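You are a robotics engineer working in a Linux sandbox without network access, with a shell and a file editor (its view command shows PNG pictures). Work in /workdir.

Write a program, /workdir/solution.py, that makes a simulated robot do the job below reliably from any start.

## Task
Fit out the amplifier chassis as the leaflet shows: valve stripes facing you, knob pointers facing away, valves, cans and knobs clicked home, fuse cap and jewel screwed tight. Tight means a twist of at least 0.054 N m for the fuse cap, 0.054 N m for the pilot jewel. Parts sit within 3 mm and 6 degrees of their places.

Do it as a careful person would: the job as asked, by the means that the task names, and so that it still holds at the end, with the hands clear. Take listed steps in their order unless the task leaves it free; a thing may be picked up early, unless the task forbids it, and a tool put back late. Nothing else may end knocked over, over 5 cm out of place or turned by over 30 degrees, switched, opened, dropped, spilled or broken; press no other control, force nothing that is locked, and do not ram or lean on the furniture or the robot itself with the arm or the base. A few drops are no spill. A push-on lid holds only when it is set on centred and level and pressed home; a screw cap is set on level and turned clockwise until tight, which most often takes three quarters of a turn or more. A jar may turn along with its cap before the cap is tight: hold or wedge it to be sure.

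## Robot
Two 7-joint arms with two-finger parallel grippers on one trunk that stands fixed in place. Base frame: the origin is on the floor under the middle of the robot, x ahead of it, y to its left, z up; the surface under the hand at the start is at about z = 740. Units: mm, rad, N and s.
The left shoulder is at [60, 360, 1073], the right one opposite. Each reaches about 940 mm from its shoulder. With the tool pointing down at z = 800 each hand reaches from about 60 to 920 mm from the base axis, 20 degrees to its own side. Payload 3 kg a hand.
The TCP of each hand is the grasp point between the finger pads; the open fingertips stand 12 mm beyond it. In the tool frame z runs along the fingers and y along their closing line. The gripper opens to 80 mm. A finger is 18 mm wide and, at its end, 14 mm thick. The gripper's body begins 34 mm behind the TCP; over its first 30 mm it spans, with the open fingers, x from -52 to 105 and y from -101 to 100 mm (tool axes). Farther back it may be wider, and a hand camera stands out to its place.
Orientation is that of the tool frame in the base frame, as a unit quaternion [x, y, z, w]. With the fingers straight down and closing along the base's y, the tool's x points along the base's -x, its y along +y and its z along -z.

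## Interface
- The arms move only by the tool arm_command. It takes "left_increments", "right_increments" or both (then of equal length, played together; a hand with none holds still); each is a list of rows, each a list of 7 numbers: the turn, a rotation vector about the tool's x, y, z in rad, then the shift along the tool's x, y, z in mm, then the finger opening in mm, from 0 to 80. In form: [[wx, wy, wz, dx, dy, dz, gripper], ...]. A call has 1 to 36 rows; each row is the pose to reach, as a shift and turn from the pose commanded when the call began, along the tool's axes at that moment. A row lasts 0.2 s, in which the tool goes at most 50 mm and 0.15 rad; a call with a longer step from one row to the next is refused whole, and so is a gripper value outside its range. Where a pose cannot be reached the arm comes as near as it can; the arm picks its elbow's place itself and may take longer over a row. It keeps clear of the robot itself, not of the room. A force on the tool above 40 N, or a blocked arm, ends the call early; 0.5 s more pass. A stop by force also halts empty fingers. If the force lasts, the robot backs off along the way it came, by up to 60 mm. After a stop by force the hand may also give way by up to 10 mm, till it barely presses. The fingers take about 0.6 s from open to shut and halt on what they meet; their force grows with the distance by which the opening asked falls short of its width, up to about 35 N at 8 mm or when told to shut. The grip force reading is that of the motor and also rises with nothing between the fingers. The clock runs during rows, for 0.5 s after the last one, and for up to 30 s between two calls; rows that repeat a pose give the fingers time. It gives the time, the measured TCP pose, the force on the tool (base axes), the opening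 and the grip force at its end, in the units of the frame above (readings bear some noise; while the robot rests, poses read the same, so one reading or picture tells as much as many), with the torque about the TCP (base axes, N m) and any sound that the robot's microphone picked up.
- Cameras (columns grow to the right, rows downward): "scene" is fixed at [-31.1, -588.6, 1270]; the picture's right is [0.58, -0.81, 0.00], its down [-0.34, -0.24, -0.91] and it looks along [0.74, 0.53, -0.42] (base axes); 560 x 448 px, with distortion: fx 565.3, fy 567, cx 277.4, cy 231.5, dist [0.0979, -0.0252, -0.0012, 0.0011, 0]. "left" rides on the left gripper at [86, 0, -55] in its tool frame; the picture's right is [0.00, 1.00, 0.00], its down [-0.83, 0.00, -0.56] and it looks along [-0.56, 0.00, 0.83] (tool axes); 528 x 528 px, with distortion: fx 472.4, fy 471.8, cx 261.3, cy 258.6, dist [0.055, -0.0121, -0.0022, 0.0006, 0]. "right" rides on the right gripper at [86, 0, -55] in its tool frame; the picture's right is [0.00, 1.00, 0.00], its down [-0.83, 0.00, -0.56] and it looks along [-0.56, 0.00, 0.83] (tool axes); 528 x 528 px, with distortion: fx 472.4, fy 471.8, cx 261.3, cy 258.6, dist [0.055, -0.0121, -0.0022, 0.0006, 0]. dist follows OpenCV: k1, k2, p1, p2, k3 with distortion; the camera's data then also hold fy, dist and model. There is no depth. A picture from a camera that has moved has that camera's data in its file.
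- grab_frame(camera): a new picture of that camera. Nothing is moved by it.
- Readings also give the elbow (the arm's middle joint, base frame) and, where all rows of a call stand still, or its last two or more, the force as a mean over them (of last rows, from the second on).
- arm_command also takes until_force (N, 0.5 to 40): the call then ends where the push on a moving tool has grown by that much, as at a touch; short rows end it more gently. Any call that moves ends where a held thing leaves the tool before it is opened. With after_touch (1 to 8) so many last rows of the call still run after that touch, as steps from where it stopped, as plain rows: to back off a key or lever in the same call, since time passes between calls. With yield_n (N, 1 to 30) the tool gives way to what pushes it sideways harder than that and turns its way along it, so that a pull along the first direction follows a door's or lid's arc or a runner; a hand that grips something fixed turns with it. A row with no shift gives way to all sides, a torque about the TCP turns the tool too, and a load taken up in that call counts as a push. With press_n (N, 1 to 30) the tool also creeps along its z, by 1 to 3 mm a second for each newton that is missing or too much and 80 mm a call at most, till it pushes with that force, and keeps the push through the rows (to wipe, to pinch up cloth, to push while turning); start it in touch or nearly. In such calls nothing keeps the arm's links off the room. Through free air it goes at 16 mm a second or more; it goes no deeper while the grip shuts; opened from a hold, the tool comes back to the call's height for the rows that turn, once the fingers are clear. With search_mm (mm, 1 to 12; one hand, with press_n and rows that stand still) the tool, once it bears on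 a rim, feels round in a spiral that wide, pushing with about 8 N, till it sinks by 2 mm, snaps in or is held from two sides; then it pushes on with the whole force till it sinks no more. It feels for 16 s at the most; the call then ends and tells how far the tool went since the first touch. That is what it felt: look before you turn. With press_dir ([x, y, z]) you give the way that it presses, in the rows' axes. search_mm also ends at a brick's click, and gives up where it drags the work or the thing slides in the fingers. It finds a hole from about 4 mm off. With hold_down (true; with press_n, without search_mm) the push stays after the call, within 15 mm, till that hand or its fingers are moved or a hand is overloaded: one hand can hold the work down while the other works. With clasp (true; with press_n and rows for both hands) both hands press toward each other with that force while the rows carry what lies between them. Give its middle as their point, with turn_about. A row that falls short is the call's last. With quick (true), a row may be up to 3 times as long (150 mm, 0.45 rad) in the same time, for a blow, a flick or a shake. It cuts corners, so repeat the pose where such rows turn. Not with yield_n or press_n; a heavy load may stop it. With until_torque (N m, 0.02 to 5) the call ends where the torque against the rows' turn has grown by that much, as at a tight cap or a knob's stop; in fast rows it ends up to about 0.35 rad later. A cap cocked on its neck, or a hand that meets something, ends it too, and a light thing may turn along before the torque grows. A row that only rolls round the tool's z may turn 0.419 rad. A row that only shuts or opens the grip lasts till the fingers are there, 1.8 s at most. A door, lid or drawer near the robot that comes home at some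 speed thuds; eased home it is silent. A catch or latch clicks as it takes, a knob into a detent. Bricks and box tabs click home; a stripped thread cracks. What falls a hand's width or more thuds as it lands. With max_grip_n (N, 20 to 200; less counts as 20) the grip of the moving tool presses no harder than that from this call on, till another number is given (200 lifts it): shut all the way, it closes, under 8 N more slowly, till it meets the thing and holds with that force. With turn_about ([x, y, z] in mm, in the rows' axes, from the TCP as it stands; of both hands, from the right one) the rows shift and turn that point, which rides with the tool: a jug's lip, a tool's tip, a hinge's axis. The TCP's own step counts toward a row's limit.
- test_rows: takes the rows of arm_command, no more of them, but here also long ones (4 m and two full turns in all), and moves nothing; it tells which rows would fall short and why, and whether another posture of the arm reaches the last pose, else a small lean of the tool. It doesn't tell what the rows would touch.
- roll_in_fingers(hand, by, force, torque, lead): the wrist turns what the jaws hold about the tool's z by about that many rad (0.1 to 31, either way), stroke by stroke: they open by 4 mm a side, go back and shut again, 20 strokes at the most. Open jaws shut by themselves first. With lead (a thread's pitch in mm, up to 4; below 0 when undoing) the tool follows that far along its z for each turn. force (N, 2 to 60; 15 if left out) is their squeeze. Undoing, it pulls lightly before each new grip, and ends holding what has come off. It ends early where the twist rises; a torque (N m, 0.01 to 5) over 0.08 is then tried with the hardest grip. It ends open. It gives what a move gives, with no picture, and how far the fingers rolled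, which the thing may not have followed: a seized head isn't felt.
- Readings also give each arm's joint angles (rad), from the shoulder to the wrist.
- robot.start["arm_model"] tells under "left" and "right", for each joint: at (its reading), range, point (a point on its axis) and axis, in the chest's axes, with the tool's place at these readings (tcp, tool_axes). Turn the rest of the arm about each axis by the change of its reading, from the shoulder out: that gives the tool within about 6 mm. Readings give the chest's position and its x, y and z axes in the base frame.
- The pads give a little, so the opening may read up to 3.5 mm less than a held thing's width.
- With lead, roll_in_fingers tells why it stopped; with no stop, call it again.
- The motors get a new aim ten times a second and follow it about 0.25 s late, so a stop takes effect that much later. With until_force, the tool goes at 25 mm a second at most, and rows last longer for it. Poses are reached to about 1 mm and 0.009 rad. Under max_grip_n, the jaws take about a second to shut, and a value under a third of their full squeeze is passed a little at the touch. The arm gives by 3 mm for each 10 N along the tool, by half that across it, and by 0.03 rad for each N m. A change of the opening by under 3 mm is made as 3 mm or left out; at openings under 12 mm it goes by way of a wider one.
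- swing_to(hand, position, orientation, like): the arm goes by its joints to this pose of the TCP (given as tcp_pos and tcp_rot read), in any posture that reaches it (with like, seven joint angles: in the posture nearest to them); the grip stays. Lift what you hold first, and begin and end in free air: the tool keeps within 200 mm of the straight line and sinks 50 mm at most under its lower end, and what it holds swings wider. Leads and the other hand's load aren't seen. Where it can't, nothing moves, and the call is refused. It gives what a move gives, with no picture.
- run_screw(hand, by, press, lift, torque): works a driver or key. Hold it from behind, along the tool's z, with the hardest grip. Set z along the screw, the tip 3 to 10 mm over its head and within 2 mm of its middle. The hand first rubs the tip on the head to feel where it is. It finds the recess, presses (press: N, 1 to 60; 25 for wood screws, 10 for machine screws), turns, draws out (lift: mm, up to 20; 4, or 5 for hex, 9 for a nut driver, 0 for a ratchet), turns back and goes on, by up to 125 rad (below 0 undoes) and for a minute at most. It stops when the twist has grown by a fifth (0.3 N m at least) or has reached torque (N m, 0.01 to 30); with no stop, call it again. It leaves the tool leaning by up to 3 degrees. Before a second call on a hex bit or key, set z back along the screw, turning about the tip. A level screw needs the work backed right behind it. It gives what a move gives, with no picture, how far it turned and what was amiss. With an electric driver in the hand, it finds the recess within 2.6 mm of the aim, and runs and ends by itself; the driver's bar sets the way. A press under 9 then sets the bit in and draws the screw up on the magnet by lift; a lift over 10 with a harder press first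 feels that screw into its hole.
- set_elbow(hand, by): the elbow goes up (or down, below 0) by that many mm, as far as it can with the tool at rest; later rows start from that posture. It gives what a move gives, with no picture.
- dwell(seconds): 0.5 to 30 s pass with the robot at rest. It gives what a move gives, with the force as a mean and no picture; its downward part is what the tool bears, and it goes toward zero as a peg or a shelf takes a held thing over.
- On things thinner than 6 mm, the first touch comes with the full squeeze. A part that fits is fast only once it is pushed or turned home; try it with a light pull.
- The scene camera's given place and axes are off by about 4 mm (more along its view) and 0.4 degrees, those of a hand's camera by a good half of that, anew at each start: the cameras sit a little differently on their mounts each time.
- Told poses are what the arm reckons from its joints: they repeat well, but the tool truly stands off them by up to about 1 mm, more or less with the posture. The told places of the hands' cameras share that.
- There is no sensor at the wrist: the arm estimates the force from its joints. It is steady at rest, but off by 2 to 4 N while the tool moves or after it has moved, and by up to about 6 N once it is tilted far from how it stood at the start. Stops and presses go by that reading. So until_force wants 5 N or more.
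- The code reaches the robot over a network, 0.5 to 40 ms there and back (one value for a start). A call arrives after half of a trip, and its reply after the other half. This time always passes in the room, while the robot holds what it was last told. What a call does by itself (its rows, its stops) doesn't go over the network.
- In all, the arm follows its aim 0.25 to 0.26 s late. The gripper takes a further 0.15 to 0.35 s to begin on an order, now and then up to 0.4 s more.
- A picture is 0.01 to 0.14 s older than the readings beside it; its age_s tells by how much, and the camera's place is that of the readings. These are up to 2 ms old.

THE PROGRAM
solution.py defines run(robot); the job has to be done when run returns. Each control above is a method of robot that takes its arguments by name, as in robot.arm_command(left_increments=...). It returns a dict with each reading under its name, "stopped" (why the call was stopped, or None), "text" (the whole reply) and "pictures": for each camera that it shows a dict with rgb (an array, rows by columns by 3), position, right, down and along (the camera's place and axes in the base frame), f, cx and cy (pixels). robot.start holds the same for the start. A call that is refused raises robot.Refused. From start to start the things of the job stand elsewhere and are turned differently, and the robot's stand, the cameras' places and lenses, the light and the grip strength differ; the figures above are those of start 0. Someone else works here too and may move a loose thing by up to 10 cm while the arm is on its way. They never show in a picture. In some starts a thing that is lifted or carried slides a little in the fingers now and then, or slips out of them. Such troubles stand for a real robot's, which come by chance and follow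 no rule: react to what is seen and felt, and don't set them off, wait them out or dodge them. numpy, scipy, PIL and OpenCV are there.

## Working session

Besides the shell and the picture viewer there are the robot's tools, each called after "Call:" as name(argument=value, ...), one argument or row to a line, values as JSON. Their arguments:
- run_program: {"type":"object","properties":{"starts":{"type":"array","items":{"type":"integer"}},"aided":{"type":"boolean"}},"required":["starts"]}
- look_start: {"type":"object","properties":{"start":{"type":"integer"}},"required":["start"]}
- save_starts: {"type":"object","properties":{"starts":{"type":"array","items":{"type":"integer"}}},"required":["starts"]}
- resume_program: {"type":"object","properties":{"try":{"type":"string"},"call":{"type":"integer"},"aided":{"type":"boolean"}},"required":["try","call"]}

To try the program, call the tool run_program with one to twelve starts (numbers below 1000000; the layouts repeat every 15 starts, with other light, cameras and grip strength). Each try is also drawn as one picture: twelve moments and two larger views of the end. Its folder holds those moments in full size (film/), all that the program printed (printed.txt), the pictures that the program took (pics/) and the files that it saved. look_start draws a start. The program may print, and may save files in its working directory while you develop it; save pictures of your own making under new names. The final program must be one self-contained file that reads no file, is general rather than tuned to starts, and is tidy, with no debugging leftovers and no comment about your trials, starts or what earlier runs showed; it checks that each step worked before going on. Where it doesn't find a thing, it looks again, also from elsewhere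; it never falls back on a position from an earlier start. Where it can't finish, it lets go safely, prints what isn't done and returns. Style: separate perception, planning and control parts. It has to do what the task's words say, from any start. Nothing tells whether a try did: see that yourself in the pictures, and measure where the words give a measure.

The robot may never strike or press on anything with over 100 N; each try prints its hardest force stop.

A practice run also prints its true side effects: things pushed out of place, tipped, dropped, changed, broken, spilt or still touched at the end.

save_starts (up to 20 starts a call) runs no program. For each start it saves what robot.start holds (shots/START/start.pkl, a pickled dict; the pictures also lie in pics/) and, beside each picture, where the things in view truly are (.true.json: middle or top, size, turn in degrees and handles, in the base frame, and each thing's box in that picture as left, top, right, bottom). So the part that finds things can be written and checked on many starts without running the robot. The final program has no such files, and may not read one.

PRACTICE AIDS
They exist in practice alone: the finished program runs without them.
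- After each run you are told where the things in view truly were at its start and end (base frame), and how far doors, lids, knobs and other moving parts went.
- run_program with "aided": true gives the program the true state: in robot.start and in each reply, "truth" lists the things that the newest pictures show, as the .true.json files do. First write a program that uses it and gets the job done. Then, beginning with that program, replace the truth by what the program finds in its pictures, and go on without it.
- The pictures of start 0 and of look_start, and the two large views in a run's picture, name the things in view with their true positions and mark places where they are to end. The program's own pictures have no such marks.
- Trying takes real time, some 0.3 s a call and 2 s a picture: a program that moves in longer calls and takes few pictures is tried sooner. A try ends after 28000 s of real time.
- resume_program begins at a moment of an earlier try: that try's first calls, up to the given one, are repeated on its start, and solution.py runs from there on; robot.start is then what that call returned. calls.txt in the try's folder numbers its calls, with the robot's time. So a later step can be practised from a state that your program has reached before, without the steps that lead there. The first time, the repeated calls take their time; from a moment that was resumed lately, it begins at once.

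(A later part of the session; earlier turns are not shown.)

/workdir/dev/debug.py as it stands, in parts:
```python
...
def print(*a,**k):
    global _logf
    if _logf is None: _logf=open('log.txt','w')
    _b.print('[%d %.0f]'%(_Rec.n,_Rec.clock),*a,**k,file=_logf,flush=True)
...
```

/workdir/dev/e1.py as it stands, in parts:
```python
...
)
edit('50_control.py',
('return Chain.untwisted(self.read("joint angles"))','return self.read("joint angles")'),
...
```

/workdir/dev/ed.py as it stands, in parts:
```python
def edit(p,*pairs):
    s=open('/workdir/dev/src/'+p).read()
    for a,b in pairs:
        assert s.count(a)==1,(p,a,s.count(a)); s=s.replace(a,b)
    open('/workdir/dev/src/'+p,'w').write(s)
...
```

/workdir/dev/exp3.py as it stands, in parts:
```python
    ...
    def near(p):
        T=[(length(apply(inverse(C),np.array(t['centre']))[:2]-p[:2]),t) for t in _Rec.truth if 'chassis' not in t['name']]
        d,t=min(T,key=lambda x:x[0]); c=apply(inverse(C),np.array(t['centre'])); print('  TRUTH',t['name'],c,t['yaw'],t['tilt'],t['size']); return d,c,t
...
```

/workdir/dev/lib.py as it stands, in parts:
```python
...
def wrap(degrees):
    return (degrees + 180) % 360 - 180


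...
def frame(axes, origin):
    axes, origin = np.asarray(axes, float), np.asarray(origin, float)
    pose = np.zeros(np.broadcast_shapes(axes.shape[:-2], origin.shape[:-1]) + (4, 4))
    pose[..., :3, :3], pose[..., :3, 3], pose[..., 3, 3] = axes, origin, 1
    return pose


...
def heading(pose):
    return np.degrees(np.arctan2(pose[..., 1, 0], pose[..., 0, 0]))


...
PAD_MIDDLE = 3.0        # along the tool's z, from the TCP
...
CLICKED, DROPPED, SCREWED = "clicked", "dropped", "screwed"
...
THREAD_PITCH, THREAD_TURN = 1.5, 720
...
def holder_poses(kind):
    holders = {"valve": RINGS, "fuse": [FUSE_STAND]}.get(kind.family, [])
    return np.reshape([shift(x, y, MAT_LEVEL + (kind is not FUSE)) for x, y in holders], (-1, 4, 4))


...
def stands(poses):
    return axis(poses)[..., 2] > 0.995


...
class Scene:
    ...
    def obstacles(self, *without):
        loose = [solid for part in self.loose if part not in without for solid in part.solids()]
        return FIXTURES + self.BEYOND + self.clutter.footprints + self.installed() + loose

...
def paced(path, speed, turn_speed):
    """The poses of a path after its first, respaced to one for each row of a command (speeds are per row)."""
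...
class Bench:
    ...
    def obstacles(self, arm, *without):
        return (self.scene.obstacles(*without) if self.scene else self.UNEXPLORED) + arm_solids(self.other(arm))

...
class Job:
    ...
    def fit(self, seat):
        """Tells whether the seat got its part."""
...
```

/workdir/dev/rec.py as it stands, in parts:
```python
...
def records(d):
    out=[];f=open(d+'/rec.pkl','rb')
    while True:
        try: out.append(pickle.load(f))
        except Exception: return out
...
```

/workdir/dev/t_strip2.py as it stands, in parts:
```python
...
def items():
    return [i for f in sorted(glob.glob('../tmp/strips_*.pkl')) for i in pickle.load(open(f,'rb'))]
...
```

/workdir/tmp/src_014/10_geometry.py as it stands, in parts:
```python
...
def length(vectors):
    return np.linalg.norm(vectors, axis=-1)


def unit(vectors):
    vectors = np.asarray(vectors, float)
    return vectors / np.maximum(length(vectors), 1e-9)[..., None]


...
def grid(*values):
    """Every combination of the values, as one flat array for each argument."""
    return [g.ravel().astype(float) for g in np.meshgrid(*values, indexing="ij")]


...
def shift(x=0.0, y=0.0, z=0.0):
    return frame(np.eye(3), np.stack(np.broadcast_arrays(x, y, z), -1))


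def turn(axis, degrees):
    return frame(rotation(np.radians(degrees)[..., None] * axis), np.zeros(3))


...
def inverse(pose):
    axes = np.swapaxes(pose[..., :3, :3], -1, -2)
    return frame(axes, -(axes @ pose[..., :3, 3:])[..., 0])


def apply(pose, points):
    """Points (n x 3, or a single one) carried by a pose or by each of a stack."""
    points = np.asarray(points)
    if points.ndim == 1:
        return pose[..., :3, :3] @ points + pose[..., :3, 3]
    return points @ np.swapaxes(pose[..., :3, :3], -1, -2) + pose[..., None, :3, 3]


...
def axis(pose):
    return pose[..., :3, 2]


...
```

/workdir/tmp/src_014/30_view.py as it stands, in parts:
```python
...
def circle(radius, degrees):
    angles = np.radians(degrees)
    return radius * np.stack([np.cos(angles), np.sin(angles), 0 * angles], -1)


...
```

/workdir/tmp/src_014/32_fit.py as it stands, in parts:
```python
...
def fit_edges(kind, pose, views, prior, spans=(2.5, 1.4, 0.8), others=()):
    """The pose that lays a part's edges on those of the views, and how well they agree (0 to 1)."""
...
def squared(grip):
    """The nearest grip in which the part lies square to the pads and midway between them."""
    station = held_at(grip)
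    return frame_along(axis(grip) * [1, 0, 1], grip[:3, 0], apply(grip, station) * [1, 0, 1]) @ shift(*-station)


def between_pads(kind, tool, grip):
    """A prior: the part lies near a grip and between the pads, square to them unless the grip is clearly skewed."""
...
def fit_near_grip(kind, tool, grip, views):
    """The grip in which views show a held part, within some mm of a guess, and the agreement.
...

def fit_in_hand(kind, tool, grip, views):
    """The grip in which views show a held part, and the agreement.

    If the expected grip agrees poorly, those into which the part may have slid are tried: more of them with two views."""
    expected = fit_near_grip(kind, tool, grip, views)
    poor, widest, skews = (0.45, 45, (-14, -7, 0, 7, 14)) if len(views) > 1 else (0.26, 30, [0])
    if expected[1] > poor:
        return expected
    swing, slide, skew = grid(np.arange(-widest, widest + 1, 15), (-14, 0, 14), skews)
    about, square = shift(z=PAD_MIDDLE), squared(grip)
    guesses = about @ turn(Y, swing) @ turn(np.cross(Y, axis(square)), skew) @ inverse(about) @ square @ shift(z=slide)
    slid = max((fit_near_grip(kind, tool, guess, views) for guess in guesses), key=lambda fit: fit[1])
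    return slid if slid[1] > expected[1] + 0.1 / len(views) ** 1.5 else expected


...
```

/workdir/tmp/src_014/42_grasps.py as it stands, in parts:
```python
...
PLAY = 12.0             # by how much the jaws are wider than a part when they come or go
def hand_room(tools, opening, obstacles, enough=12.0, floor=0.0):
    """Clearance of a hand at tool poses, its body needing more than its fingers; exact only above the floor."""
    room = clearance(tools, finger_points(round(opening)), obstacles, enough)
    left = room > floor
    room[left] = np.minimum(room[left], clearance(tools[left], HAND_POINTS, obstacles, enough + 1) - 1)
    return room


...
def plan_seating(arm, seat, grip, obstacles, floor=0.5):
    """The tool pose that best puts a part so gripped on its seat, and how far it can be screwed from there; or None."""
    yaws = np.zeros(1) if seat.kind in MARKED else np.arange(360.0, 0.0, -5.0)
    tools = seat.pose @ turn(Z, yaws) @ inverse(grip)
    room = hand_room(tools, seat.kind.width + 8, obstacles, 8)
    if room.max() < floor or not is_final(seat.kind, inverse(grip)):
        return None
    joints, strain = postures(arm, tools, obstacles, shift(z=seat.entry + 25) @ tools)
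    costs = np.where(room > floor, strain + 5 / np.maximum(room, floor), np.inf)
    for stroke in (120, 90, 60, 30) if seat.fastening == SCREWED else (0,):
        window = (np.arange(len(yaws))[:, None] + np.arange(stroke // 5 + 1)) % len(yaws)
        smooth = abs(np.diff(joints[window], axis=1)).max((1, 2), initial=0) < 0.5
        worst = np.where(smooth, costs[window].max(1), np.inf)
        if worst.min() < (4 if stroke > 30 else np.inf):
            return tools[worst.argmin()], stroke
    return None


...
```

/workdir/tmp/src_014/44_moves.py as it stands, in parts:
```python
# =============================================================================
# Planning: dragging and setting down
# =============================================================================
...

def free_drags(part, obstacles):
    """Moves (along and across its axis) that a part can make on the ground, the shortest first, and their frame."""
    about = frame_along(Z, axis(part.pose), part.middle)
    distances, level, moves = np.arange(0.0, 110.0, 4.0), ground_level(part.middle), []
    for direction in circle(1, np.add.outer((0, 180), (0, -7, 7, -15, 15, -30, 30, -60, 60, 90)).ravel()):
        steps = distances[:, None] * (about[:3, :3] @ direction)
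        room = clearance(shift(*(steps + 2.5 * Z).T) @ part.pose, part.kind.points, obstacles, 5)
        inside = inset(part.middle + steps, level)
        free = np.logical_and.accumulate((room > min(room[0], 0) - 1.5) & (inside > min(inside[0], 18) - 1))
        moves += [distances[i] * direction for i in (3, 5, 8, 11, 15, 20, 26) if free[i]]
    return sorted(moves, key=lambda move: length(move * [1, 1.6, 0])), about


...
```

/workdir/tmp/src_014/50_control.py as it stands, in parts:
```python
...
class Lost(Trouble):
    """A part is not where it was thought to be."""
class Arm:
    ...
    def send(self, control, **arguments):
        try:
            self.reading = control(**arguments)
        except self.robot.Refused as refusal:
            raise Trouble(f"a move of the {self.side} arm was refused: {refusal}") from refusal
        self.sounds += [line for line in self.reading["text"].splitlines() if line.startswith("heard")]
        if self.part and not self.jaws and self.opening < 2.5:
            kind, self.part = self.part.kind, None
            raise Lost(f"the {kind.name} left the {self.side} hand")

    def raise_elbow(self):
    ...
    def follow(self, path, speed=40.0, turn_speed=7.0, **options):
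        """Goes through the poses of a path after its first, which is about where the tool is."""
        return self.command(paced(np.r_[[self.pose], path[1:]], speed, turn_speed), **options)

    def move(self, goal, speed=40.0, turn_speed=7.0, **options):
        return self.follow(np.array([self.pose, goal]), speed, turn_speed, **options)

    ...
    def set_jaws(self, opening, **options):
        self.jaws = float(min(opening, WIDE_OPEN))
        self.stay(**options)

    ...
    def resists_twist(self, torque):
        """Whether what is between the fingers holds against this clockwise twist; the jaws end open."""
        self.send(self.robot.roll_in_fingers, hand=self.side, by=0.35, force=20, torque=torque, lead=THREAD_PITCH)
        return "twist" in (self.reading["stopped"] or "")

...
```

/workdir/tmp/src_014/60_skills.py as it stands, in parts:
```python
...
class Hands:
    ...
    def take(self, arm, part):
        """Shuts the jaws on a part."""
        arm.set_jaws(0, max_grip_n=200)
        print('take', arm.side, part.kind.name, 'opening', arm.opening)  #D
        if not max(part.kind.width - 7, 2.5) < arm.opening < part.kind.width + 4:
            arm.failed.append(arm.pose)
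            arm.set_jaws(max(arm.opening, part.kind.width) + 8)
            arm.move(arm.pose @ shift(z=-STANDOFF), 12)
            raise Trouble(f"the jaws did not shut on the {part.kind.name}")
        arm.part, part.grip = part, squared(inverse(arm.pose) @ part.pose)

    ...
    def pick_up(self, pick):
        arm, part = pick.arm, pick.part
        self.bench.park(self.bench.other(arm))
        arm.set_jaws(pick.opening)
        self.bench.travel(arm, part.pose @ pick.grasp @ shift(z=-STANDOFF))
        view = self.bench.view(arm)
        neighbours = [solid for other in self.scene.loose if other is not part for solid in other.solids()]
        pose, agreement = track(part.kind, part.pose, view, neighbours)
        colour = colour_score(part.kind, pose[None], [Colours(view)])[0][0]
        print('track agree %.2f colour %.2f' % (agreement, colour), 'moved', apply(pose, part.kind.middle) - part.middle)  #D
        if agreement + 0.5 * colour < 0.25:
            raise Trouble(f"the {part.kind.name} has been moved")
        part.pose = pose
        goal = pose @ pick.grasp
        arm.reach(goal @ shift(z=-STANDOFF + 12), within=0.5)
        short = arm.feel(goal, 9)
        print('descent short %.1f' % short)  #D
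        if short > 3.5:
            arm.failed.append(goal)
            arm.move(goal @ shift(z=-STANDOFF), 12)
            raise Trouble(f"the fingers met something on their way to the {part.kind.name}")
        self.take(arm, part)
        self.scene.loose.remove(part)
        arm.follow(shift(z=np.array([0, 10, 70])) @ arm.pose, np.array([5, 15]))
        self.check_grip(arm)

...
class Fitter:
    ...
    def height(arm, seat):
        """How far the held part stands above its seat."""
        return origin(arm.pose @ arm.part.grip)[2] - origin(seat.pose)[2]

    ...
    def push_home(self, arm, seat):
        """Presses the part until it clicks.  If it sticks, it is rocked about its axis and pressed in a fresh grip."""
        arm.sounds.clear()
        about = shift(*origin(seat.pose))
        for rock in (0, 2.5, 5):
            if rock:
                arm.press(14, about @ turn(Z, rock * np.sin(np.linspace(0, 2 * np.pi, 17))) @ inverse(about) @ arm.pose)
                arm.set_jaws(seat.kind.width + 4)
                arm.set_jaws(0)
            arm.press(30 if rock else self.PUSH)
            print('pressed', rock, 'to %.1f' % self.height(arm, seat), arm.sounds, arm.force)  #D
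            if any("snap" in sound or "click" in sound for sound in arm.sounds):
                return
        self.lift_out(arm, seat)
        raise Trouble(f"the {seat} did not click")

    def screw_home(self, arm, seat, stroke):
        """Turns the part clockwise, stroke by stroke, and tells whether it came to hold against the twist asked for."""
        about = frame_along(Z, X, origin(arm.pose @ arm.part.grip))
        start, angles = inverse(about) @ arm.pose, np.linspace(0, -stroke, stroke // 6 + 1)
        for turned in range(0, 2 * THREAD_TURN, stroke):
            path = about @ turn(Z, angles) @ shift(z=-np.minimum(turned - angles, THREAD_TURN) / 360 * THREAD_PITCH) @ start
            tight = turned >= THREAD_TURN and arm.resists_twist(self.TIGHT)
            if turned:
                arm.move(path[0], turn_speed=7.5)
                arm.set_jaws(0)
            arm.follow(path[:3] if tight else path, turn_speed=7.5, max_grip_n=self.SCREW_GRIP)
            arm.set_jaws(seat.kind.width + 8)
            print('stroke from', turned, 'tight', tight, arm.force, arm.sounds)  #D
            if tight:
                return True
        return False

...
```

```bash
cd /workdir/dev; cat src/34_find.py
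```

```text
# =============================================================================
# Perception: finding loose parts
# =============================================================================

# Middles and spreads of tones, measured from the tone of the mat.
COLOURS = {
    "mat": ((-0.1, 0.0, 0.0), (0.6, 0.045, 0.05)),
    "wood": ((0.25, 0.38, 0.19), (0.45, 0.05, 0.06)),
    "floor": ((-0.7, 0.39, 0.05), (0.6, 0.055, 0.1)),
    "grey": ((0.1, 0.215, -0.09), (0.9, 0.05, 0.09)),
    "orange": ((0.2, 0.53, 0.68), (0.4, 0.07, 0.17)),
    "red": ((-0.2, 1.3, 0.03), (0.5, 0.3, 0.17)),
}


def measure_mat_tone(views):
    """The tone that one camera gives to the mat."""
    points = np.stack(grid(np.arange(-165, 150, 6), np.arange(-375, 376, 6), [MAT_LEVEL]), -1)
    tones = np.concatenate([lookup(view.tones, view.project(points[view.shows(points, CHASSIS)])) for view in views])
    green = tones[tones[:, 1] < np.percentile(tones[:, 1], 20) + 0.08]
    return np.median(green, 0)


class Colours:
    """How strongly each pixel of a view speaks for (1) or against (-1) each colour of a part."""

    def __init__(self, view):
        self.view = view
        tones = view.tones - view.mat_tone.astype(np.float32)
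        on_mat = length(tones[..., 1:]) < 0.05
        if on_mat.mean() > 0.03:
            tones[..., 0] -= np.clip(np.percentile(tones[on_mat, 0], 60), -0.4, 0.4)
        likely = {name: np.exp(-0.5 * np.sum(((tones - np.float32(middle)) / np.float32(spread)) ** 2, 2))
                  for name, (middle, spread) in COLOURS.items()}
        self.mat, self.wood = likely["mat"], likely["wood"] + likely["floor"]
        self.open = cv2.copyMakeBorder((~view.covered_by(view.hands, 4))[2:-2, 2:-2].astype(np.float32), 2, 2, 2, 2, cv2.BORDER_CONSTANT)
        plain = view.covered_by([LEAFLET, *STANDS, *view.fixed], 2)
        self.known = plain | (self.open == 0)
        found = {name: likely[name] / (likely[name] + self.mat + self.wood + 0.02) for name in ("grey", "orange", "red")}
        found["dark"] = found["grey"] * np.clip((0.3 - tones[..., 0]) / 0.3, 0, 1)
        found["bright"] = found["grey"] * np.clip((tones[..., 0] - 0.0) / 0.35, 0, 1)
        pixel_area = (length(view.eye - MAT_LEVEL * Z - view.eye * [1, 1, 0]) / axis(view.pose)[2] / view.focal[0]) ** 2
        for name in ("orange", "red"):
            labels = ndimage.label(blur(found[name], 2.0) > 0.4)[0]
            found[name][(np.bincount(labels.ravel())[labels] * pixel_area > 1800) & (labels > 0)] = 0
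        self.evidence = {}
        for name, share in found.items():
            evidence = blur(2 * share - 1, 1.2)
            self.evidence[name] = self.open * np.where(plain & (name not in ("orange", "red")), np.minimum(evidence, 0), evidence)

    def explain(self, solids):
        """Pixels of a part that has been recognised speak for no other."""
        covered = self.view.covered_by(solids, 1)
        self.known |= self.view.covered_by(solids, 4)
        for evidence in self.evidence.values():
            evidence[covered] = np.minimum(evidence[covered], -0.2)


def silhouette(kind, poses, eye):
    """Patches of points on and just round a part, for a stack of poses: (colour, points, weights)."""
    along, sight = axis(poses), unit(eye - apply(poses, kind.middle))
    side = unit(np.cross(along, sight) + 1e-6)
    front = np.cross(side, along)
    cosine, sine = np.sum(along * sight, 1)[:, None], np.sum(front * sight, 1)[:, None]
    facing, margin = np.where(cosine > 0, 1.0, -1.0), 2.5
    sky = 0.5 * np.arctan2(side[:, 2:], front[:, 2:] + 0.1)    # shiny flanks that face down mirror the ground

    def points(heights, across, forward):
        heights, across, forward = np.broadcast_arrays(heights, across, forward + 0 * sine)
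        return (origin(poses)[:, None] + heights[..., None] * along[:, None] + across[..., None] * side[:, None]
                + forward[..., None] * front[:, None])

    patches, arc = [], np.radians([-42, -14, 14, 42])
    for radius, low, high, colour, outer, weight in kind.paint:
        stations = np.linspace(low + 2, high - 2, int((high - low) / 14) + 2)
        area = 50 * outer * (0.3 + 0.7 * sine)
        heights, angles = grid(stations, arc)
        patches.append((colour, points(heights, radius * np.sin(angles + sky), radius * np.cos(angles + sky)), weight * area))
        heights, signs = grid(stations, [-1, 1])
        patches.append((colour, points(heights, signs * (outer + margin), 0.0), -0.45 * area))
    for sign, band in ((1, max(kind.paint, key=lambda b: b[2])), (-1, min(kind.paint, key=lambda b: b[1]))):
        radius, low, high, colour, outer, weight = band
        end, disc = (high if sign > 0 else low), circle(0.7 * radius, np.arange(30, 360, 60))
        patches.append((colour, points(end, disc[:, 0], disc[:, 1]), (60 if sign > 0 and kind is not CAN else 20) * outer * weight * np.maximum(sign * cosine, 0)))
        beyond, reach = (kind.length if sign > 0 else 0) + sign * margin * sine, outer + margin * abs(cosine)
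        rim = points(beyond, reach * np.sin(1.3 * arc), -sign * facing * reach * np.cos(1.3 * arc))
        patches.append((colour, rim, -14 * outer + 0 * sine))
    return patches


def colour_score(kind, poses, colours):
    """How well the colours of the views agree with each pose (-1 to 1), and how many views show it."""
    total, seen = np.zeros(len(poses)), np.zeros(len(poses))
    for colour in colours:
        view = colour.view
        near = np.all(abs(view.project(apply(poses, kind.middle)) - view.centre) < view.centre + 20, 1)
        if not near.any():
            continue
        agree = shown = whole = 0
        for name, points, weight in silhouette(kind, poses[near], view.eye):
            pixels, weight = view.project(points), weight[:, 0]
            agree = agree + weight * lookup(colour.evidence[name], pixels).mean(1)
            shown = shown + abs(weight) * lookup(colour.open, pixels).mean(1)
            whole = whole + abs(weight)
        clear = ~np.any([solid.blocks(view.eye, apply(poses[near], kind.middle) + 8 * Z) for solid in CHASSIS], 0)
        total[near] += clear * agree / whole
        seen[near] += clear * shown / whole
    return total / (seen + 0.25), seen


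def support_gaps(kind, poses):
    """How far each half of a part floats above (or sinks into) what it could lie on."""
    gaps = np.min([solid.distance(kind.lowest_line(poses)) for solid in SUPPORTS], 0)
    upper = kind.profile[:, 1] > kind.length / 2
    return np.stack([gaps[..., ~upper].min(-1), gaps[..., upper].min(-1)], -1)


def set_on_ground(kind, poses):
    points = kind.lowest_line(poses)
    return shift(z=(ground_level(points) - points[..., 2]).max(-1)) @ poses


def colour_peaks(kind, colours, most):
    """Places where the views show a patch of the colour of a part's first band."""
    radius, low, high, name = kind.paint[0][:4]
    found = []
    for colour in colours:
        under = shift(*(colour.view.eye + axis(colour.view.pose) * (MAT_LEVEL - colour.view.eye[2]) / axis(colour.view.pose)[2]))
        patch, _, points = colour.view.plan_view(colour.evidence[name], shift(z=radius) @ under, 260, 2.0)
        size = min(radius, high - low) / 2.0
        inner = blur(patch, 0.5 * size)
        merit = inner - 0.5 * blur(patch, 1.5 * size)
        crest = sum(merit == cv2.dilate(merit, np.ones(window)) for window in ((1, 5), (5, 1)))
        peaks = (crest >= (1 if high - low > 30 or name == "dark" else 2)) & (inner > 0.0)
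        peaks &= (points[..., 0] > TABLE_EDGE - 50) & (points[..., 0] < 300) & (abs(points[..., 1]) < 600)
        rays = points[peaks] - colour.view.eye
        level = ground_level(points[peaks]) + radius
        found += list(zip(merit[peaks], colour.view.eye + rays * ((level - colour.view.eye[2]) / rays[:, 2])[:, None]))
    left, places = np.reshape([place for _, place in sorted(found, key=lambda peak: -peak[0])], (-1, 3)), []
    while len(left) and len(places) < most:
        places.append(left[0])
        left = left[length(left - left[0]) > 9]
    return np.reshape(places, (-1, 3))


def first_guesses(kind, colours):
    """Poses of a part lying, leaning or standing at the peaks of its colour."""
    places = colour_peaks(kind, colours, 120 if kind in (POWER, CAN) else 40)
    small = kind.family == "small"
    headings, tilts = grid(np.arange(0, 360, 30 if small else 15), (90, 42) if small else (90, 77, 103))
    if kind.family != "valve":
        headings, tilts = np.r_[headings, 0], np.r_[tilts, 0]
    turned = turn(Z, headings) @ turn(Y, tilts) @ shift(z=-np.mean(kind.paint[0][1:3]))
    poses = set_on_ground(kind, (shift(*places.T)[:, None] @ turned).reshape(-1, 4, 4))
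    return poses


def holder_poses(kind):
    holders = {"valve": RINGS, "fuse": [FUSE_STAND]}.get(kind.family, [])
    return np.reshape([shift(x, y, MAT_LEVEL + (kind is not FUSE)) for x, y in holders], (-1, 4, 4))


def distinct(kind, poses, scores, most, apart):
    """Indices of the best poses whose ends lie some way apart."""
    ends, chosen = apply(poses, np.array([0 * Z, kind.length * Z])), []
    for i in np.argsort(-scores):
        if not chosen or length(ends[chosen] - ends[i]).max(1).min() > apart:
            chosen.append(i)
            if len(chosen) == most:
                break
    return chosen


def stands(poses):
    return axis(poses)[..., 2] > 0.995


def unsteadiness(kind, poses):
    """0 for a part that rests by itself, 1 if something unknown would have to prop it, more off the table."""
    propped = np.tanh(np.maximum(support_gaps(kind, poses).max(-1) - 1, 0) / 3) * ~stands(poses)
    return propped + np.clip((TABLE_EDGE - kind.length / 5 - apply(poses, kind.middle)[..., 0]) / 3, 0, 9)


def climb(kind, poses, colours):
    """Moves each pose, on the ground, to where the colours agree best with it."""
    along, across, swing, tip = grid(*[(0, -1, 1)] * 4)
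    lever = np.degrees(2 / max(kind.length, 1.5 * kind.width))
    for size in (5, 3.5, 2.5, 1.5, 1):
        centred = frame_along(Z, axis(poses), apply(poses, kind.middle))[:, None]
        lying = ~stands(poses)[:, None]
        moves = shift(size * along, size * across) @ turn(Z, size * lever * swing) @ turn(Y, size * lever * tip * lying)
        moved = set_on_ground(kind, centred @ moves @ inverse(centred) @ poses[:, None])
        scores = colour_score(kind, moved.reshape(-1, 4, 4), colours)[0].reshape(len(poses), -1)
        scores -= 0.12 * unsteadiness(kind, moved)
        poses = moved[np.arange(len(poses)), scores.argmax(1)]
    return poses, scores.max(1)


def resting(kind, pose):
    """A prior: the part stays near a pose, and most likely touches what it lies on."""
    if stands(pose):
        return near_to(pose, kind, np.array([6.0, 6.0, 0.1]), 1.5 if kind.family == "valve" else 0.1)
    loose = near_to(pose, kind, np.array([6.0, 6.0, 4.0]), 12.0)
    return lambda poses: np.c_[loose(poses), 5 * np.tanh(support_gaps(kind, poses) / 2.5)]


def upended(kind, pose):
    return pose @ shift(z=kind.length) @ FLIP


@dataclass(eq=False)
class Sighting:
    kind: Kind
    pose: np.ndarray
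    colour: float
    edges: float
    seen: float

    @property
    def score(self):
        usual = stands(self.pose) == (self.kind is not CAN)
        return 0.5 * self.colour + self.edges + 0.05 * usual - 0.06 * unsteadiness(self.kind, self.pose)


def best_views(views, point, most):
    views = [view for view in views if view.shows(point[None])[0]]
    return sorted(views, key=lambda view: length(view.eye - point))[:most]


def settle(kind, pose, colours):
    """Fits a part's edges, starting from a pose, and rates the result."""
    views = best_views([colour.view for colour in colours], apply(pose, kind.middle) + 8 * Z, 3)
    shifts = np.linspace(-1, 1, 15) * np.clip(kind.length / 9, 4, 8)
    swings = [0] if stands(pose) else np.linspace(-1, 1, 9) * np.clip(600 / kind.length, 7, 20)
    about = frame_along(Z, axis(pose), apply(pose, kind.middle))
    pose = search_edges(kind, pose, views, about, (shifts, shifts, [0], [0], [0], swings))
    pose, edges = fit_edges(kind, pose, views, resting(kind, pose))
    colour, seen = colour_score(kind, pose[None], colours)
    return Sighting(kind, pose, colour[0], edges, seen[0])


def sight_kind(kind, colours, expected, count):
    """Candidates for the parts of one kind, starting also from the poses where some are expected."""
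    poses = [] if kind is FUSE else first_guesses(kind, colours)
    if len(poses):
        scores = colour_score(kind, poses, colours)[0] - 0.08 * unsteadiness(kind, poses)
        poses = poses[distinct(kind, poses, scores, 6 * count + 8, 12)]
        poses, scores = climb(kind, poses, colours)
        poses = [poses[i] for i in distinct(kind, poses, scores, 3 * count + 3, 8) if scores[i] > 0.12]
    poses = [*poses, *expected]
    if kind in (POWER, CAN):
        poses = [*poses, *[upended(kind, pose) for pose in poses]]
    if kind.family == "small":
        poses = [*poses, *[set_on_ground(kind, shift(*apply(pose, kind.middle))) for pose in poses if not stands(pose)]]
    held = holder_poses(kind)
    held = held[colour_score(kind, held, colours)[0] > -0.1] if len(held) else held
    return [settle(kind, pose, colours) for pose in [*poses, *held]]


def overlap(a, b):
    """How deep two parts would reach into each other."""
    spine = apply(a.pose, np.linspace(0.15, 0.85, 7)[:, None] * Z * a.kind.length)
    return a.kind.width / 2 - min(solid.at(b.pose).distance(spine).min() for solid in b.kind.body)


def find_parts(colours, counts, expected, thorough):
    """The best sightings that do not share their room, no more of each kind than there are.

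    Large and plain ones are taken first.  A faint one counts where a part was expected, or in a thorough search."""
    def credible(sighting, floor):
        middle = apply(sighting.pose, sighting.kind.middle)
        awaited = any(part.kind is sighting.kind and length(part.middle - middle) < 15 for part in expected)
        return sighting.score > floor and (thorough or awaited or sighting.score > 0.66)

    chosen = []
    for kinds, floor in (([RECTIFIER, PREAMP, POWER, CAN], 0.52), ([JEWEL, KNOB, CAP], 0.52), (KINDS, 0.33)):
        wanted = counts if thorough or floor > 0.5 else {kind: sum(part.kind is kind for part in expected) for kind in kinds}
        missing = {kind: wanted[kind] - sum(c.kind is kind for c in chosen) for kind in kinds}
        sightings = [sighting for kind, count in missing.items() if count > 0
                     for sighting in sight_kind(kind, colours, [p.pose for p in expected if p.kind is kind], count)]
        ALL.extend(sightings)  #D
        for sighting in sorted(sightings, key=lambda s: -s.score):
            if (credible(sighting, floor) and missing[sighting.kind] > 0
                    and all(max(overlap(sighting, c), overlap(c, sighting)) < 11 for c in chosen)):
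                chosen.append(sighting)
                missing[sighting.kind] -= 1
                for colour in colours:
                    colour.explain([solid.at(sighting.pose) for solid in sighting.kind.body])
    return chosen
ALL=[]  #D
```

```bash
cd /workdir/dev; sed -n '/^def find_pointer/,/^class Clutter/p' src/36_marks.py; cat ed.py; grep -n "^def \|^class " src/10_geometry.py src/30_view.py src/36_marks.py | cut -d: -f3- | tr '\n' ' '; sed -n '/^def clearance/,/^def \|^class /p' src/10_geometry.py
```

```text
def find_pointer(pose, view):
    """The azimuth of a knob's pointer (or None), how squarely it is seen, and which azimuths were examined."""
    radii = np.linspace(3.5, 9.0, 8)
    points = apply(pose, (circle(1, AZIMUTHS) * radii[:, None, None] + Z * KNOB.length).reshape(-1, 3)).reshape(8, -1, 3)
    facing = axis(pose) @ unit(view.eye - points[0, 0])
    shown = view.shows(points) & (facing > 0.3)
    examined = shown.sum(0) >= 4
    if not examined.any():
        return None, 0.0, examined
    grey = lookup(view.grey, view.project(points))
    dark = np.sum((np.median(grey[shown]) - grey) * shown, 0) / np.maximum(shown.sum(0), 1) * examined
    merit = dark - np.maximum(np.roll(dark, 20), np.roll(dark, -20))
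    LOG.append((merit.max(), merit.argmax(), facing))  #D
    if merit.max() < 0.2:
        return None, 0.0, examined
    return wrap(bar_direction(pose @ shift(z=KNOB.length), view, bump_middle(dark, merit.argmax(), 20))), facing, examined
LOG=[]  #D


PLAN_STEP, PLAN_CORNER, PLAN_SHAPE = 2.0, np.array([TABLE_EDGE, -640.0]), (270, 640)


class Footprint:
    """An obstacle given by its outline on the plan of the table, and one height for all of it."""

    def __init__(self, mask, top):
        self.field = (depth_inside(~mask) - depth_inside(mask)).astype(np.float32)
        outline = PLAN_CORNER + PLAN_STEP * np.argwhere(mask)
        self.top, self.bounds = top, np.array([[*outline.min(0) - 3, TABLE_LEVEL], [*outline.max(0) + 3, top]])

    def distance(self, points):
        beside = lookup(self.field, ((points[..., :2] - PLAN_CORNER) / PLAN_STEP)[..., ::-1]) - PLAN_STEP / 2
        above = points[..., 2] - self.top
        return np.hypot(np.maximum(beside, 0), np.maximum(above, 0)) + np.minimum(np.maximum(beside, above), 0)


def depth_inside(mask):
    return PLAN_STEP * cv2.distanceTransform(mask.astype(np.uint8), cv2.DIST_L2, cv2.DIST_MASK_PRECISE)


class Clutter:
def edit(p,*pairs):
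    s=open('/workdir/dev/src/'+p).read()
    for a,b in pairs:
        assert s.count(a)==1,(p,a,s.count(a)); s=s.replace(a,b)
    open('/workdir/dev/src/'+p,'w').write(s)
def between(p,a,b,new):
    s=open('/workdir/dev/src/'+p).read(); i=s.index(a); j=s.index(b,i) if b else len(s); open('/workdir/dev/src/'+p,'w').write(s[:i]+new+s[j:])
def length(vectors): def unit(vectors): def wrap(degrees): def angle_between(a, b): def grid(*values): def rotation(vectors): def rotation_vector(poses): def frame(axes, origin): def frame_along(z_axis, x_hint, origin): def shift(x=0.0, y=0.0, z=0.0): def turn(axis, degrees): def nudge(six): def inverse(pose): def apply(pose, points): def origin(pose): def axis(pose): def heading(pose): def gap(a, b): def blend(a, b, fractions): class Solid: def bunched(points, size=24): def nearby(solids, middles, halves): def cloud_clearance(clouds, solids, reach): def clearance(poses, bunches, solids, reach=40.0): def lookup(image, pixels): def blur(image, sigma): class View: def circle(radius, degrees): class Landmark: def find_chassis(view, around): def sight_landmarks(view, chassis, search, others=()): def calibrate(views, chassis): def bump_middle(profile, peak, half_width): def find_stripe(pose, view): def bar_direction(top, view, azimuth): def find_pointer(pose, view): class Footprint: def depth_inside(mask): class Clutter: def clearance(poses, bunches, solids, reach=40.0):
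    """For each pose, the least distance (up to reach) of the bunched points that it carries from the solids."""
    if len(poses) > 600:
        return np.concatenate([clearance(some, bunches, solids, reach) for some in np.array_split(poses, len(poses) // 300)])
    middles, points = bunches.mean(1), bunches.reshape(-1, 3).T.copy()
    radii, low, high = length(bunches - middles[:, None]).max(1), points.min(1), points.max(1)
    least = np.full(len(poses), float(reach))
    for solid, near in nearby(solids, apply(poses, (low + high) / 2), abs(poses[:, :3, :3]) @ (high - low) / 2 + reach):
        rough = solid.distance(apply(poses[near], middles))
        pose, bunch = np.nonzero(rough - radii < np.minimum(least[near], (rough + radii).min(1))[:, None])
        if len(pose):
            np.minimum.at(least, near[pose], solid.distance(apply(poses[near[pose]], bunches[bunch])).min(1))
    return least
```

```bash
cd /workdir/dev; cat > t_roll.py <<'E'
from lib import *; from rec import records; import sys,glob
for d in sorted(glob.glob(f'/workdir/runs/{sys.argv[1]}*')):
    n=0; prev=None
    for name,kw,r in records(d):
        if name=='start': prev=r; continue
        if 'refused' in r: continue
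        n+=1
        r={**prev,**r}
        if name=='roll_in_fingers':
            s=kw['hand']; P=[frame(Rotation.from_quat(x[s+'_tcp_rot']).as_matrix(),x[s+'_tcp_pos']) for x in (prev,r)]
            print(d[-3:],n,s,{k:v for k,v in kw.items() if k in('by','torque','force')} if len(sys.argv)>2 else '','%.1fs'%(r['clock']-prev['clock']),'turn %.1f'%wrap(heading(P[1])-heading(P[0])),'dz %.1f'%(P[1][2,3]-P[0][2,3]),'op %.0f->%.0f'%(prev[s+'_opening'],r[s+'_opening']),'|',r['stopped'],'|',[l[:150] for l in r['text'].split('\n') if 'roll' in l or 'heard' in l])
        prev=r
E
OMP_NUM_THREADS=1 python3 t_roll.py 014 | cut -c1-260 | head -40
```

```text
112 666 left  11.9s turn -5.8 dz 0.0 op 28->32 | the twist at the wrist rose to the torque asked for | ['fingers rolled: 0.035']
112 791 right  11.7s turn -0.2 dz 0.1 op 29->32 | the twist at the wrist rose to the torque asked for | ['fingers rolled: 0.017']
113 617 left  11.6s turn -0.3 dz 0.0 op 28->31 | the twist at the wrist rose to the torque asked for | ['fingers rolled: 0.017']
113 899 left  11.7s turn -1.1 dz 0.0 op 28->32 | the twist at the wrist rose to the torque asked for | ['fingers rolled: 0.017']
114 776 left  12.9s turn -13.1 dz 0.1 op 28->31 | the twist at the wrist rose to the torque asked for | ['fingers rolled: 0.14']
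114 946 left  11.9s turn -0.5 dz 0.2 op 28->32 | the twist at the wrist rose to the torque asked for | ['fingers rolled: 0.017']
116 647 right  11.6s turn -0.0 dz 0.2 op 28->31 | the twist at the wrist rose to the torque asked for | ['fingers rolled: 0.0']
116 815 right  11.5s turn -0.7 dz -0.1 op 29->32 | the twist at the wrist rose to the torque asked for | ['fingers rolled: 0.017']
117 682 right  11.0s turn -2.9 dz 0.1 op 28->32 | the twist at the wrist rose to the torque asked for | ['fingers rolled: 0.017']
117 829 right  11.9s turn -2.1 dz 0.0 op 28->32 | the twist at the wrist rose to the torque asked for | ['fingers rolled: 0.017']
118 580 left  12.3s turn -9.0 dz 0.2 op 28->32 | the twist at the wrist rose to the torque asked for | ['fingers rolled: 0.017']
118 705 right  12.1s turn -9.7 dz 0.0 op 28->33 | the twist at the wrist rose to the torque asked for | ['fingers rolled: 0.017']
120 663 right  11.8s turn -2.7 dz 0.0 op 28->31 | the twist at the wrist rose to the torque asked for | ['fingers rolled: 0.017']
120 786 right  11.9s turn -0.1 dz -0.1 op 28->32 | the twist at the wrist rose to the torque asked for | ['fingers rolled: 0.017']
121 917 right  12.2s turn -9.2 dz -0.1 op 28->32 | the twist at the wrist rose to the torque asked for | ['fingers rolled: 0.035']
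121 1061 right  11.9s turn -5.1 dz 0.0 op 29->32 | the twist at the wrist rose to the torque asked for | ['fingers rolled: 0.017']
```

```bash
cd /workdir/dev; cat > e2.py <<'E'
from ed import *
edit('32_fit.py',
('''def fit_in_hand(kind, tool, grip, views):
    """The grip in which views show a held part, and the agreement.

    If the expected grip agrees poorly, those into which the part may have slid are tried: more of them with two views."""
    expected = fit_near_grip(kind, tool, grip, views)
    poor, widest, skews = (0.45, 45, (-14, -7, 0, 7, 14)) if len(views) > 1 else (0.26, 30, [0])
    if expected[1] > poor:
        return expected
    swing, slide, skew = grid(np.arange(-widest, widest + 1, 15), (-14, 0, 14), skews)
    about, square = shift(z=PAD_MIDDLE), squared(grip)
    guesses = about @ turn(Y, swing) @ turn(np.cross(Y, axis(square)), skew) @ inverse(about) @ square @ shift(z=slide)
    slid = max((fit_near_grip(kind, tool, guess, views) for guess in guesses), key=lambda fit: fit[1])
    return slid if slid[1] > expected[1] + 0.1 / len(views) ** 1.5 else expected
''','''def swivelled(grip, swings, skews):
    """A grip turned about the pads' middle: in their plane by the swings, and out of it by the skews."""
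    about = shift(z=PAD_MIDDLE)
    return about @ turn(Y, swings) @ turn(unit(np.cross(Y, axis(grip))), skews) @ inverse(about) @ grip


def fit_in_hand(kind, tool, grip, views):
    """The grip in which views show a held part, and the agreement.

    If the expected grip agrees poorly, those into which the part may have slid are tried: more of them with two views.
    With one view, a long part that agrees only fairly is also tried a little nearer, farther and askew."""
    found, agreement = fit_near_grip(kind, tool, grip, views)
    poor, widest, skews = (0.45, 45, (-14, -7, 0, 7, 14)) if len(views) > 1 else (0.26, 30, [0])
    if agreement < poor:
        swing, slide, skew = grid(np.arange(-widest, widest + 1, 15), (-14, 0, 14), skews)
        guesses = swivelled(squared(grip), swing, skew) @ shift(z=slide)
        slid, better = max((fit_near_grip(kind, tool, guess, views) for guess in guesses), key=lambda fit: fit[1])
        if better > agreement + 0.1 / len(views) ** 1.5:
            found, agreement = slid, better
    if agreement < 0.55 and len(views) == 1 and kind.length > 60:
        depth, swing, skew = grid((-3.5, 0, 3.5), (-3, 0, 3), (-2.4, 0, 2.4))
        sight = unit(apply(found, kind.middle) - apply(inverse(tool), views[0].eye))
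        guesses = shift(*np.outer(sight, depth)) @ swivelled(found, swing, skew)
        pose, better = max((fit_edges(kind, tool @ guess, views, between_pads(kind, tool, guess), (2.0, 1.2, 0.7))
                            for guess in guesses), key=lambda fit: fit[1])
        if better > agreement + 0.05:
            found, agreement = inverse(tool) @ pose, better
    return found, agreement
'''))
edit('50_control.py',
('''        if self.part and not self.jaws and self.opening < 2.5:
            kind, self.part = self.part.kind, None
            raise Lost(f"the {kind.name} left the {self.side} hand")
''','''        if self.part and not self.jaws and (not self.grips(self.part.kind) or "left the tool" in (self.reading["stopped"] or "")):
            kind, self.part = self.part.kind, None
            self.set_jaws(kind.width + PLAY)
            raise Lost(f"the {kind.name} left the {self.side} hand")

    def grips(self, kind):
        """Whether the shut jaws stand as far apart as a part of this kind is wide."""
        return max(kind.width - 8, 2.0) < self.opening < kind.width + 4
'''),
("by=0.35, force=20","by=0.2, force=20"))
edit('60_skills.py',
("        if not max(part.kind.width - 7, 2.5) < arm.opening < part.kind.width + 4:\n","        if not arm.grips(part.kind):\n"),
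("        arm.follow(shift(z=np.array([0, 10, 70])) @ arm.pose, np.array([5, 15]))\n","        arm.follow(plan_lift(arm, self.scene.obstacles()), np.array([5, 10, 15]))\n"),
('''it is rocked about its axis and pressed in a fresh grip."""''','''it is rocked about its axis, and gripped anew if it can stand."""'''),
('''                arm.set_jaws(seat.kind.width + 4)
                arm.set_jaws(0)
''','''            if rock and self.height(arm, seat) < seat.entry - 7.5:
                arm.set_jaws(seat.kind.width + 4)
                arm.set_jaws(0)
'''),
('''            tight = turned >= THREAD_TURN and arm.resists_twist(self.TIGHT)
            if turned:
''','''            tight = turned >= THREAD_TURN and arm.move(path[1], turn_speed=7.5) and arm.resists_twist(self.TIGHT)
            if turned:
'''))
edit('42_grasps.py',
("    room = hand_room(tools, seat.kind.width + 8, obstacles, 8)\n","    room = hand_room(tools, seat.kind.width + (PLAY if seat.fastening == SCREWED else 8), obstacles, 8)\n"))
edit('44_moves.py',
("# Planning: dragging and setting down","# Planning: lifting, dragging and setting down"),
('''def free_drags(part, obstacles):''','''def plan_lift(arm, obstacles):
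    """The way up for a part just taken: straight, unless the leaflet overhangs it or the table's edge is near."""
    part = arm.part
    out = Z * (20 if stands(part.pose) and len(holder_poses(part.kind)) else 7)
    asides = np.r_[[0 * Z], circle(*grid((20, 40, 70), np.arange(0, 360, 30)))]
    corners = np.stack(np.broadcast_arrays(0 * Z, out, asides + out + 8 * Z, asides + 70 * Z), 1)
    ways = shift(*np.moveaxis(corners, -1, 0)) @ arm.pose
    along = np.array([paced(way[1:], 1 + length(aside) / 8, 7)[np.linspace(0, -1, 1).astype(int)] for way, aside in zip(ways, asides)])
    return ways[0]


def free_drags(part, obstacles):'''))
E
sed -n '/^def circle/,/^class /p' src/30_view.py; sed -n '/^def shift/,/^def nudge/p;/^def blend/,/^def bunched/p' src/10_geometry.py; cat t_hard.py | head -40
```

```text
def circle(radius, degrees):
    angles = np.radians(degrees)
    return radius * np.stack([np.cos(angles), np.sin(angles), 0 * angles], -1)


@dataclass
class Landmark:
def shift(x=0.0, y=0.0, z=0.0):
    return frame(np.eye(3), np.stack(np.broadcast_arrays(x, y, z), -1))


def turn(axis, degrees):
    return frame(rotation(np.radians(degrees)[..., None] * axis), np.zeros(3))


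def nudge(six):
def blend(a, b, fractions):
    """Poses on the straight way from a to b."""
    step, fractions = inverse(a) @ b, np.asarray(fractions)[..., None]
    return a @ frame(rotation(fractions * rotation_vector(step)), fractions * origin(step))


class Solid:
    """A box, or a cylinder along its z axis, given by the pose of its middle and its half sizes."""

    def __init__(self, pose, half, cylinder=False):
        self.pose, self.half, self.cylinder = pose, np.array(half, float), cylinder
        self.back = inverse(pose)
        self.bounds = origin(pose) + np.outer([-1, 1], abs(pose[:3, :3]) @ self.half)

    @classmethod
    def box(cls, low, high):
        low, high = np.array(low, float), np.array(high, float)
        return cls(shift(*(low + high) / 2), abs(high - low) / 2)

    @classmethod
    def rod(cls, radius, bottom, top, x=0.0, y=0.0):
        return cls(shift(x, y, (bottom + top) / 2), (radius, radius, (top - bottom) / 2), True)

    def at(self, pose):
        return Solid(pose @ self.pose, self.half, self.cylinder)

    def distance(self, points):
        """Signed distance of points from the surface."""
        local = abs(points @ self.back[:3, :3].T + self.back[:3, 3])
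        if self.cylinder:
            over = [np.hypot(local[..., 0], local[..., 1]) - self.half[0], local[..., 2] - self.half[2]]
        else:
            over = [local[..., i] - self.half[i] for i in range(3)]
        return np.sqrt(sum(np.maximum(o, 0) ** 2 for o in over)) + np.minimum(np.maximum.reduce(over), 0)

    def blocks(self, eye, points):
        """Which points the solid hides from an eye."""
        start = apply(self.back, eye)
        way = points @ self.back[:3, :3].T + self.back[:3, 3] - start + 1e-9
        enter, leave = np.zeros(way.shape[:-1]), np.ones(way.shape[:-1])
        for i in (2,) if self.cylinder else (0, 1, 2):
            a, b = (-self.half[i] - start[i]) / way[..., i], (self.half[i] - start[i]) / way[..., i]
            enter, leave = np.maximum(enter, np.minimum(a, b)), np.minimum(leave, np.maximum(a, b))
        if self.cylinder:
            square = np.sum(way[..., :2] ** 2, -1)
            middle = -(way[..., :2] @ start[:2]) / square
            root = np.sqrt(np.maximum(middle ** 2 - (start[:2] @ start[:2] - self.half[0] ** 2) / square, 0))
            enter, leave = np.maximum(enter, middle - root), np.minimum(leave, middle + root)
        return enter < leave

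    def surface(self, spacing):
        """Points spread over the surface."""
        ticks = [np.linspace(-h, h, int(np.ceil(2 * h / spacing)) + 1) for h in self.half]
        if self.cylinder:
            count = max(int(2 * np.pi * self.half[0] / spacing), 8)
            angles, heights = grid(np.arange(count) * 2 * np.pi / count, ticks[2])
            points = np.c_[self.half[0] * np.cos(angles), self.half[0] * np.sin(angles), heights]
            points = np.r_[points, [Z * self.half[2], -Z * self.half[2]]]
        else:
            points = np.stack(grid(*ticks), -1)
            points = points[np.any(abs(points) > self.half - 1e-6, axis=1)]
        return apply(self.pose, points)


def bunched(points, size=24):
# pick feasibility of every part in the order of the leaflet, under pose noise
from lib import *; from rec import records; import pickle,types,sys,time
np.set_printoptions(precision=1,suppress=True,linewidth=200)
KN={k.name:k for k in KINDS}
def setup(st):
    C=pickle.load(open(f'/workdir/tmp/set{st}.pkl','rb'))['left']['C']; r=types.SimpleNamespace(start=records(f'/workdir/runs/008_start{st}')[0][2])
    arms=[Arm(r,s) for s in ('right','left')]
    for a in arms: a.reckon_from(C)
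    sc=Scene(); sc.clutter=pickle.load(open(f'/workdir/tmp/clut{st}.pkl','rb')); sc.loose=[Part(KN[n],p) for n,p,*_ in pickle.load(open(f'/workdir/tmp/det{st}.pkl','rb'))]
    return arms,sc
if __name__=='__main__':
    arms,sc=setup(1); sc.fitted={s:Part(s.kind,s.pose) for s in SEATS[:8]}; sc.loose=[p for p in sc.loose if p.kind.family!='valve']
    for p in sc.loose:
        if p.kind is CAN:
            ob=sc.obstacles(p); g=clear_grasps(p,ob); g2=clear_grasps(p,ob,(0,-12,12)); print(p.middle,len(g[0]),g[2][:4],len(g2[0]),g2[2][:4])
            t=time.time(); pk=plan_pick(arms,p,ob,lambda *a:0); print(pk and pk.cost); m,ab=free_drags(p,ob); print(len(m),[x[:2].round().tolist() for x in m]); d=plan_drag(arms,p,ob); print(d and (origin(d[1]),origin(d[2])),time.time()-t)
```

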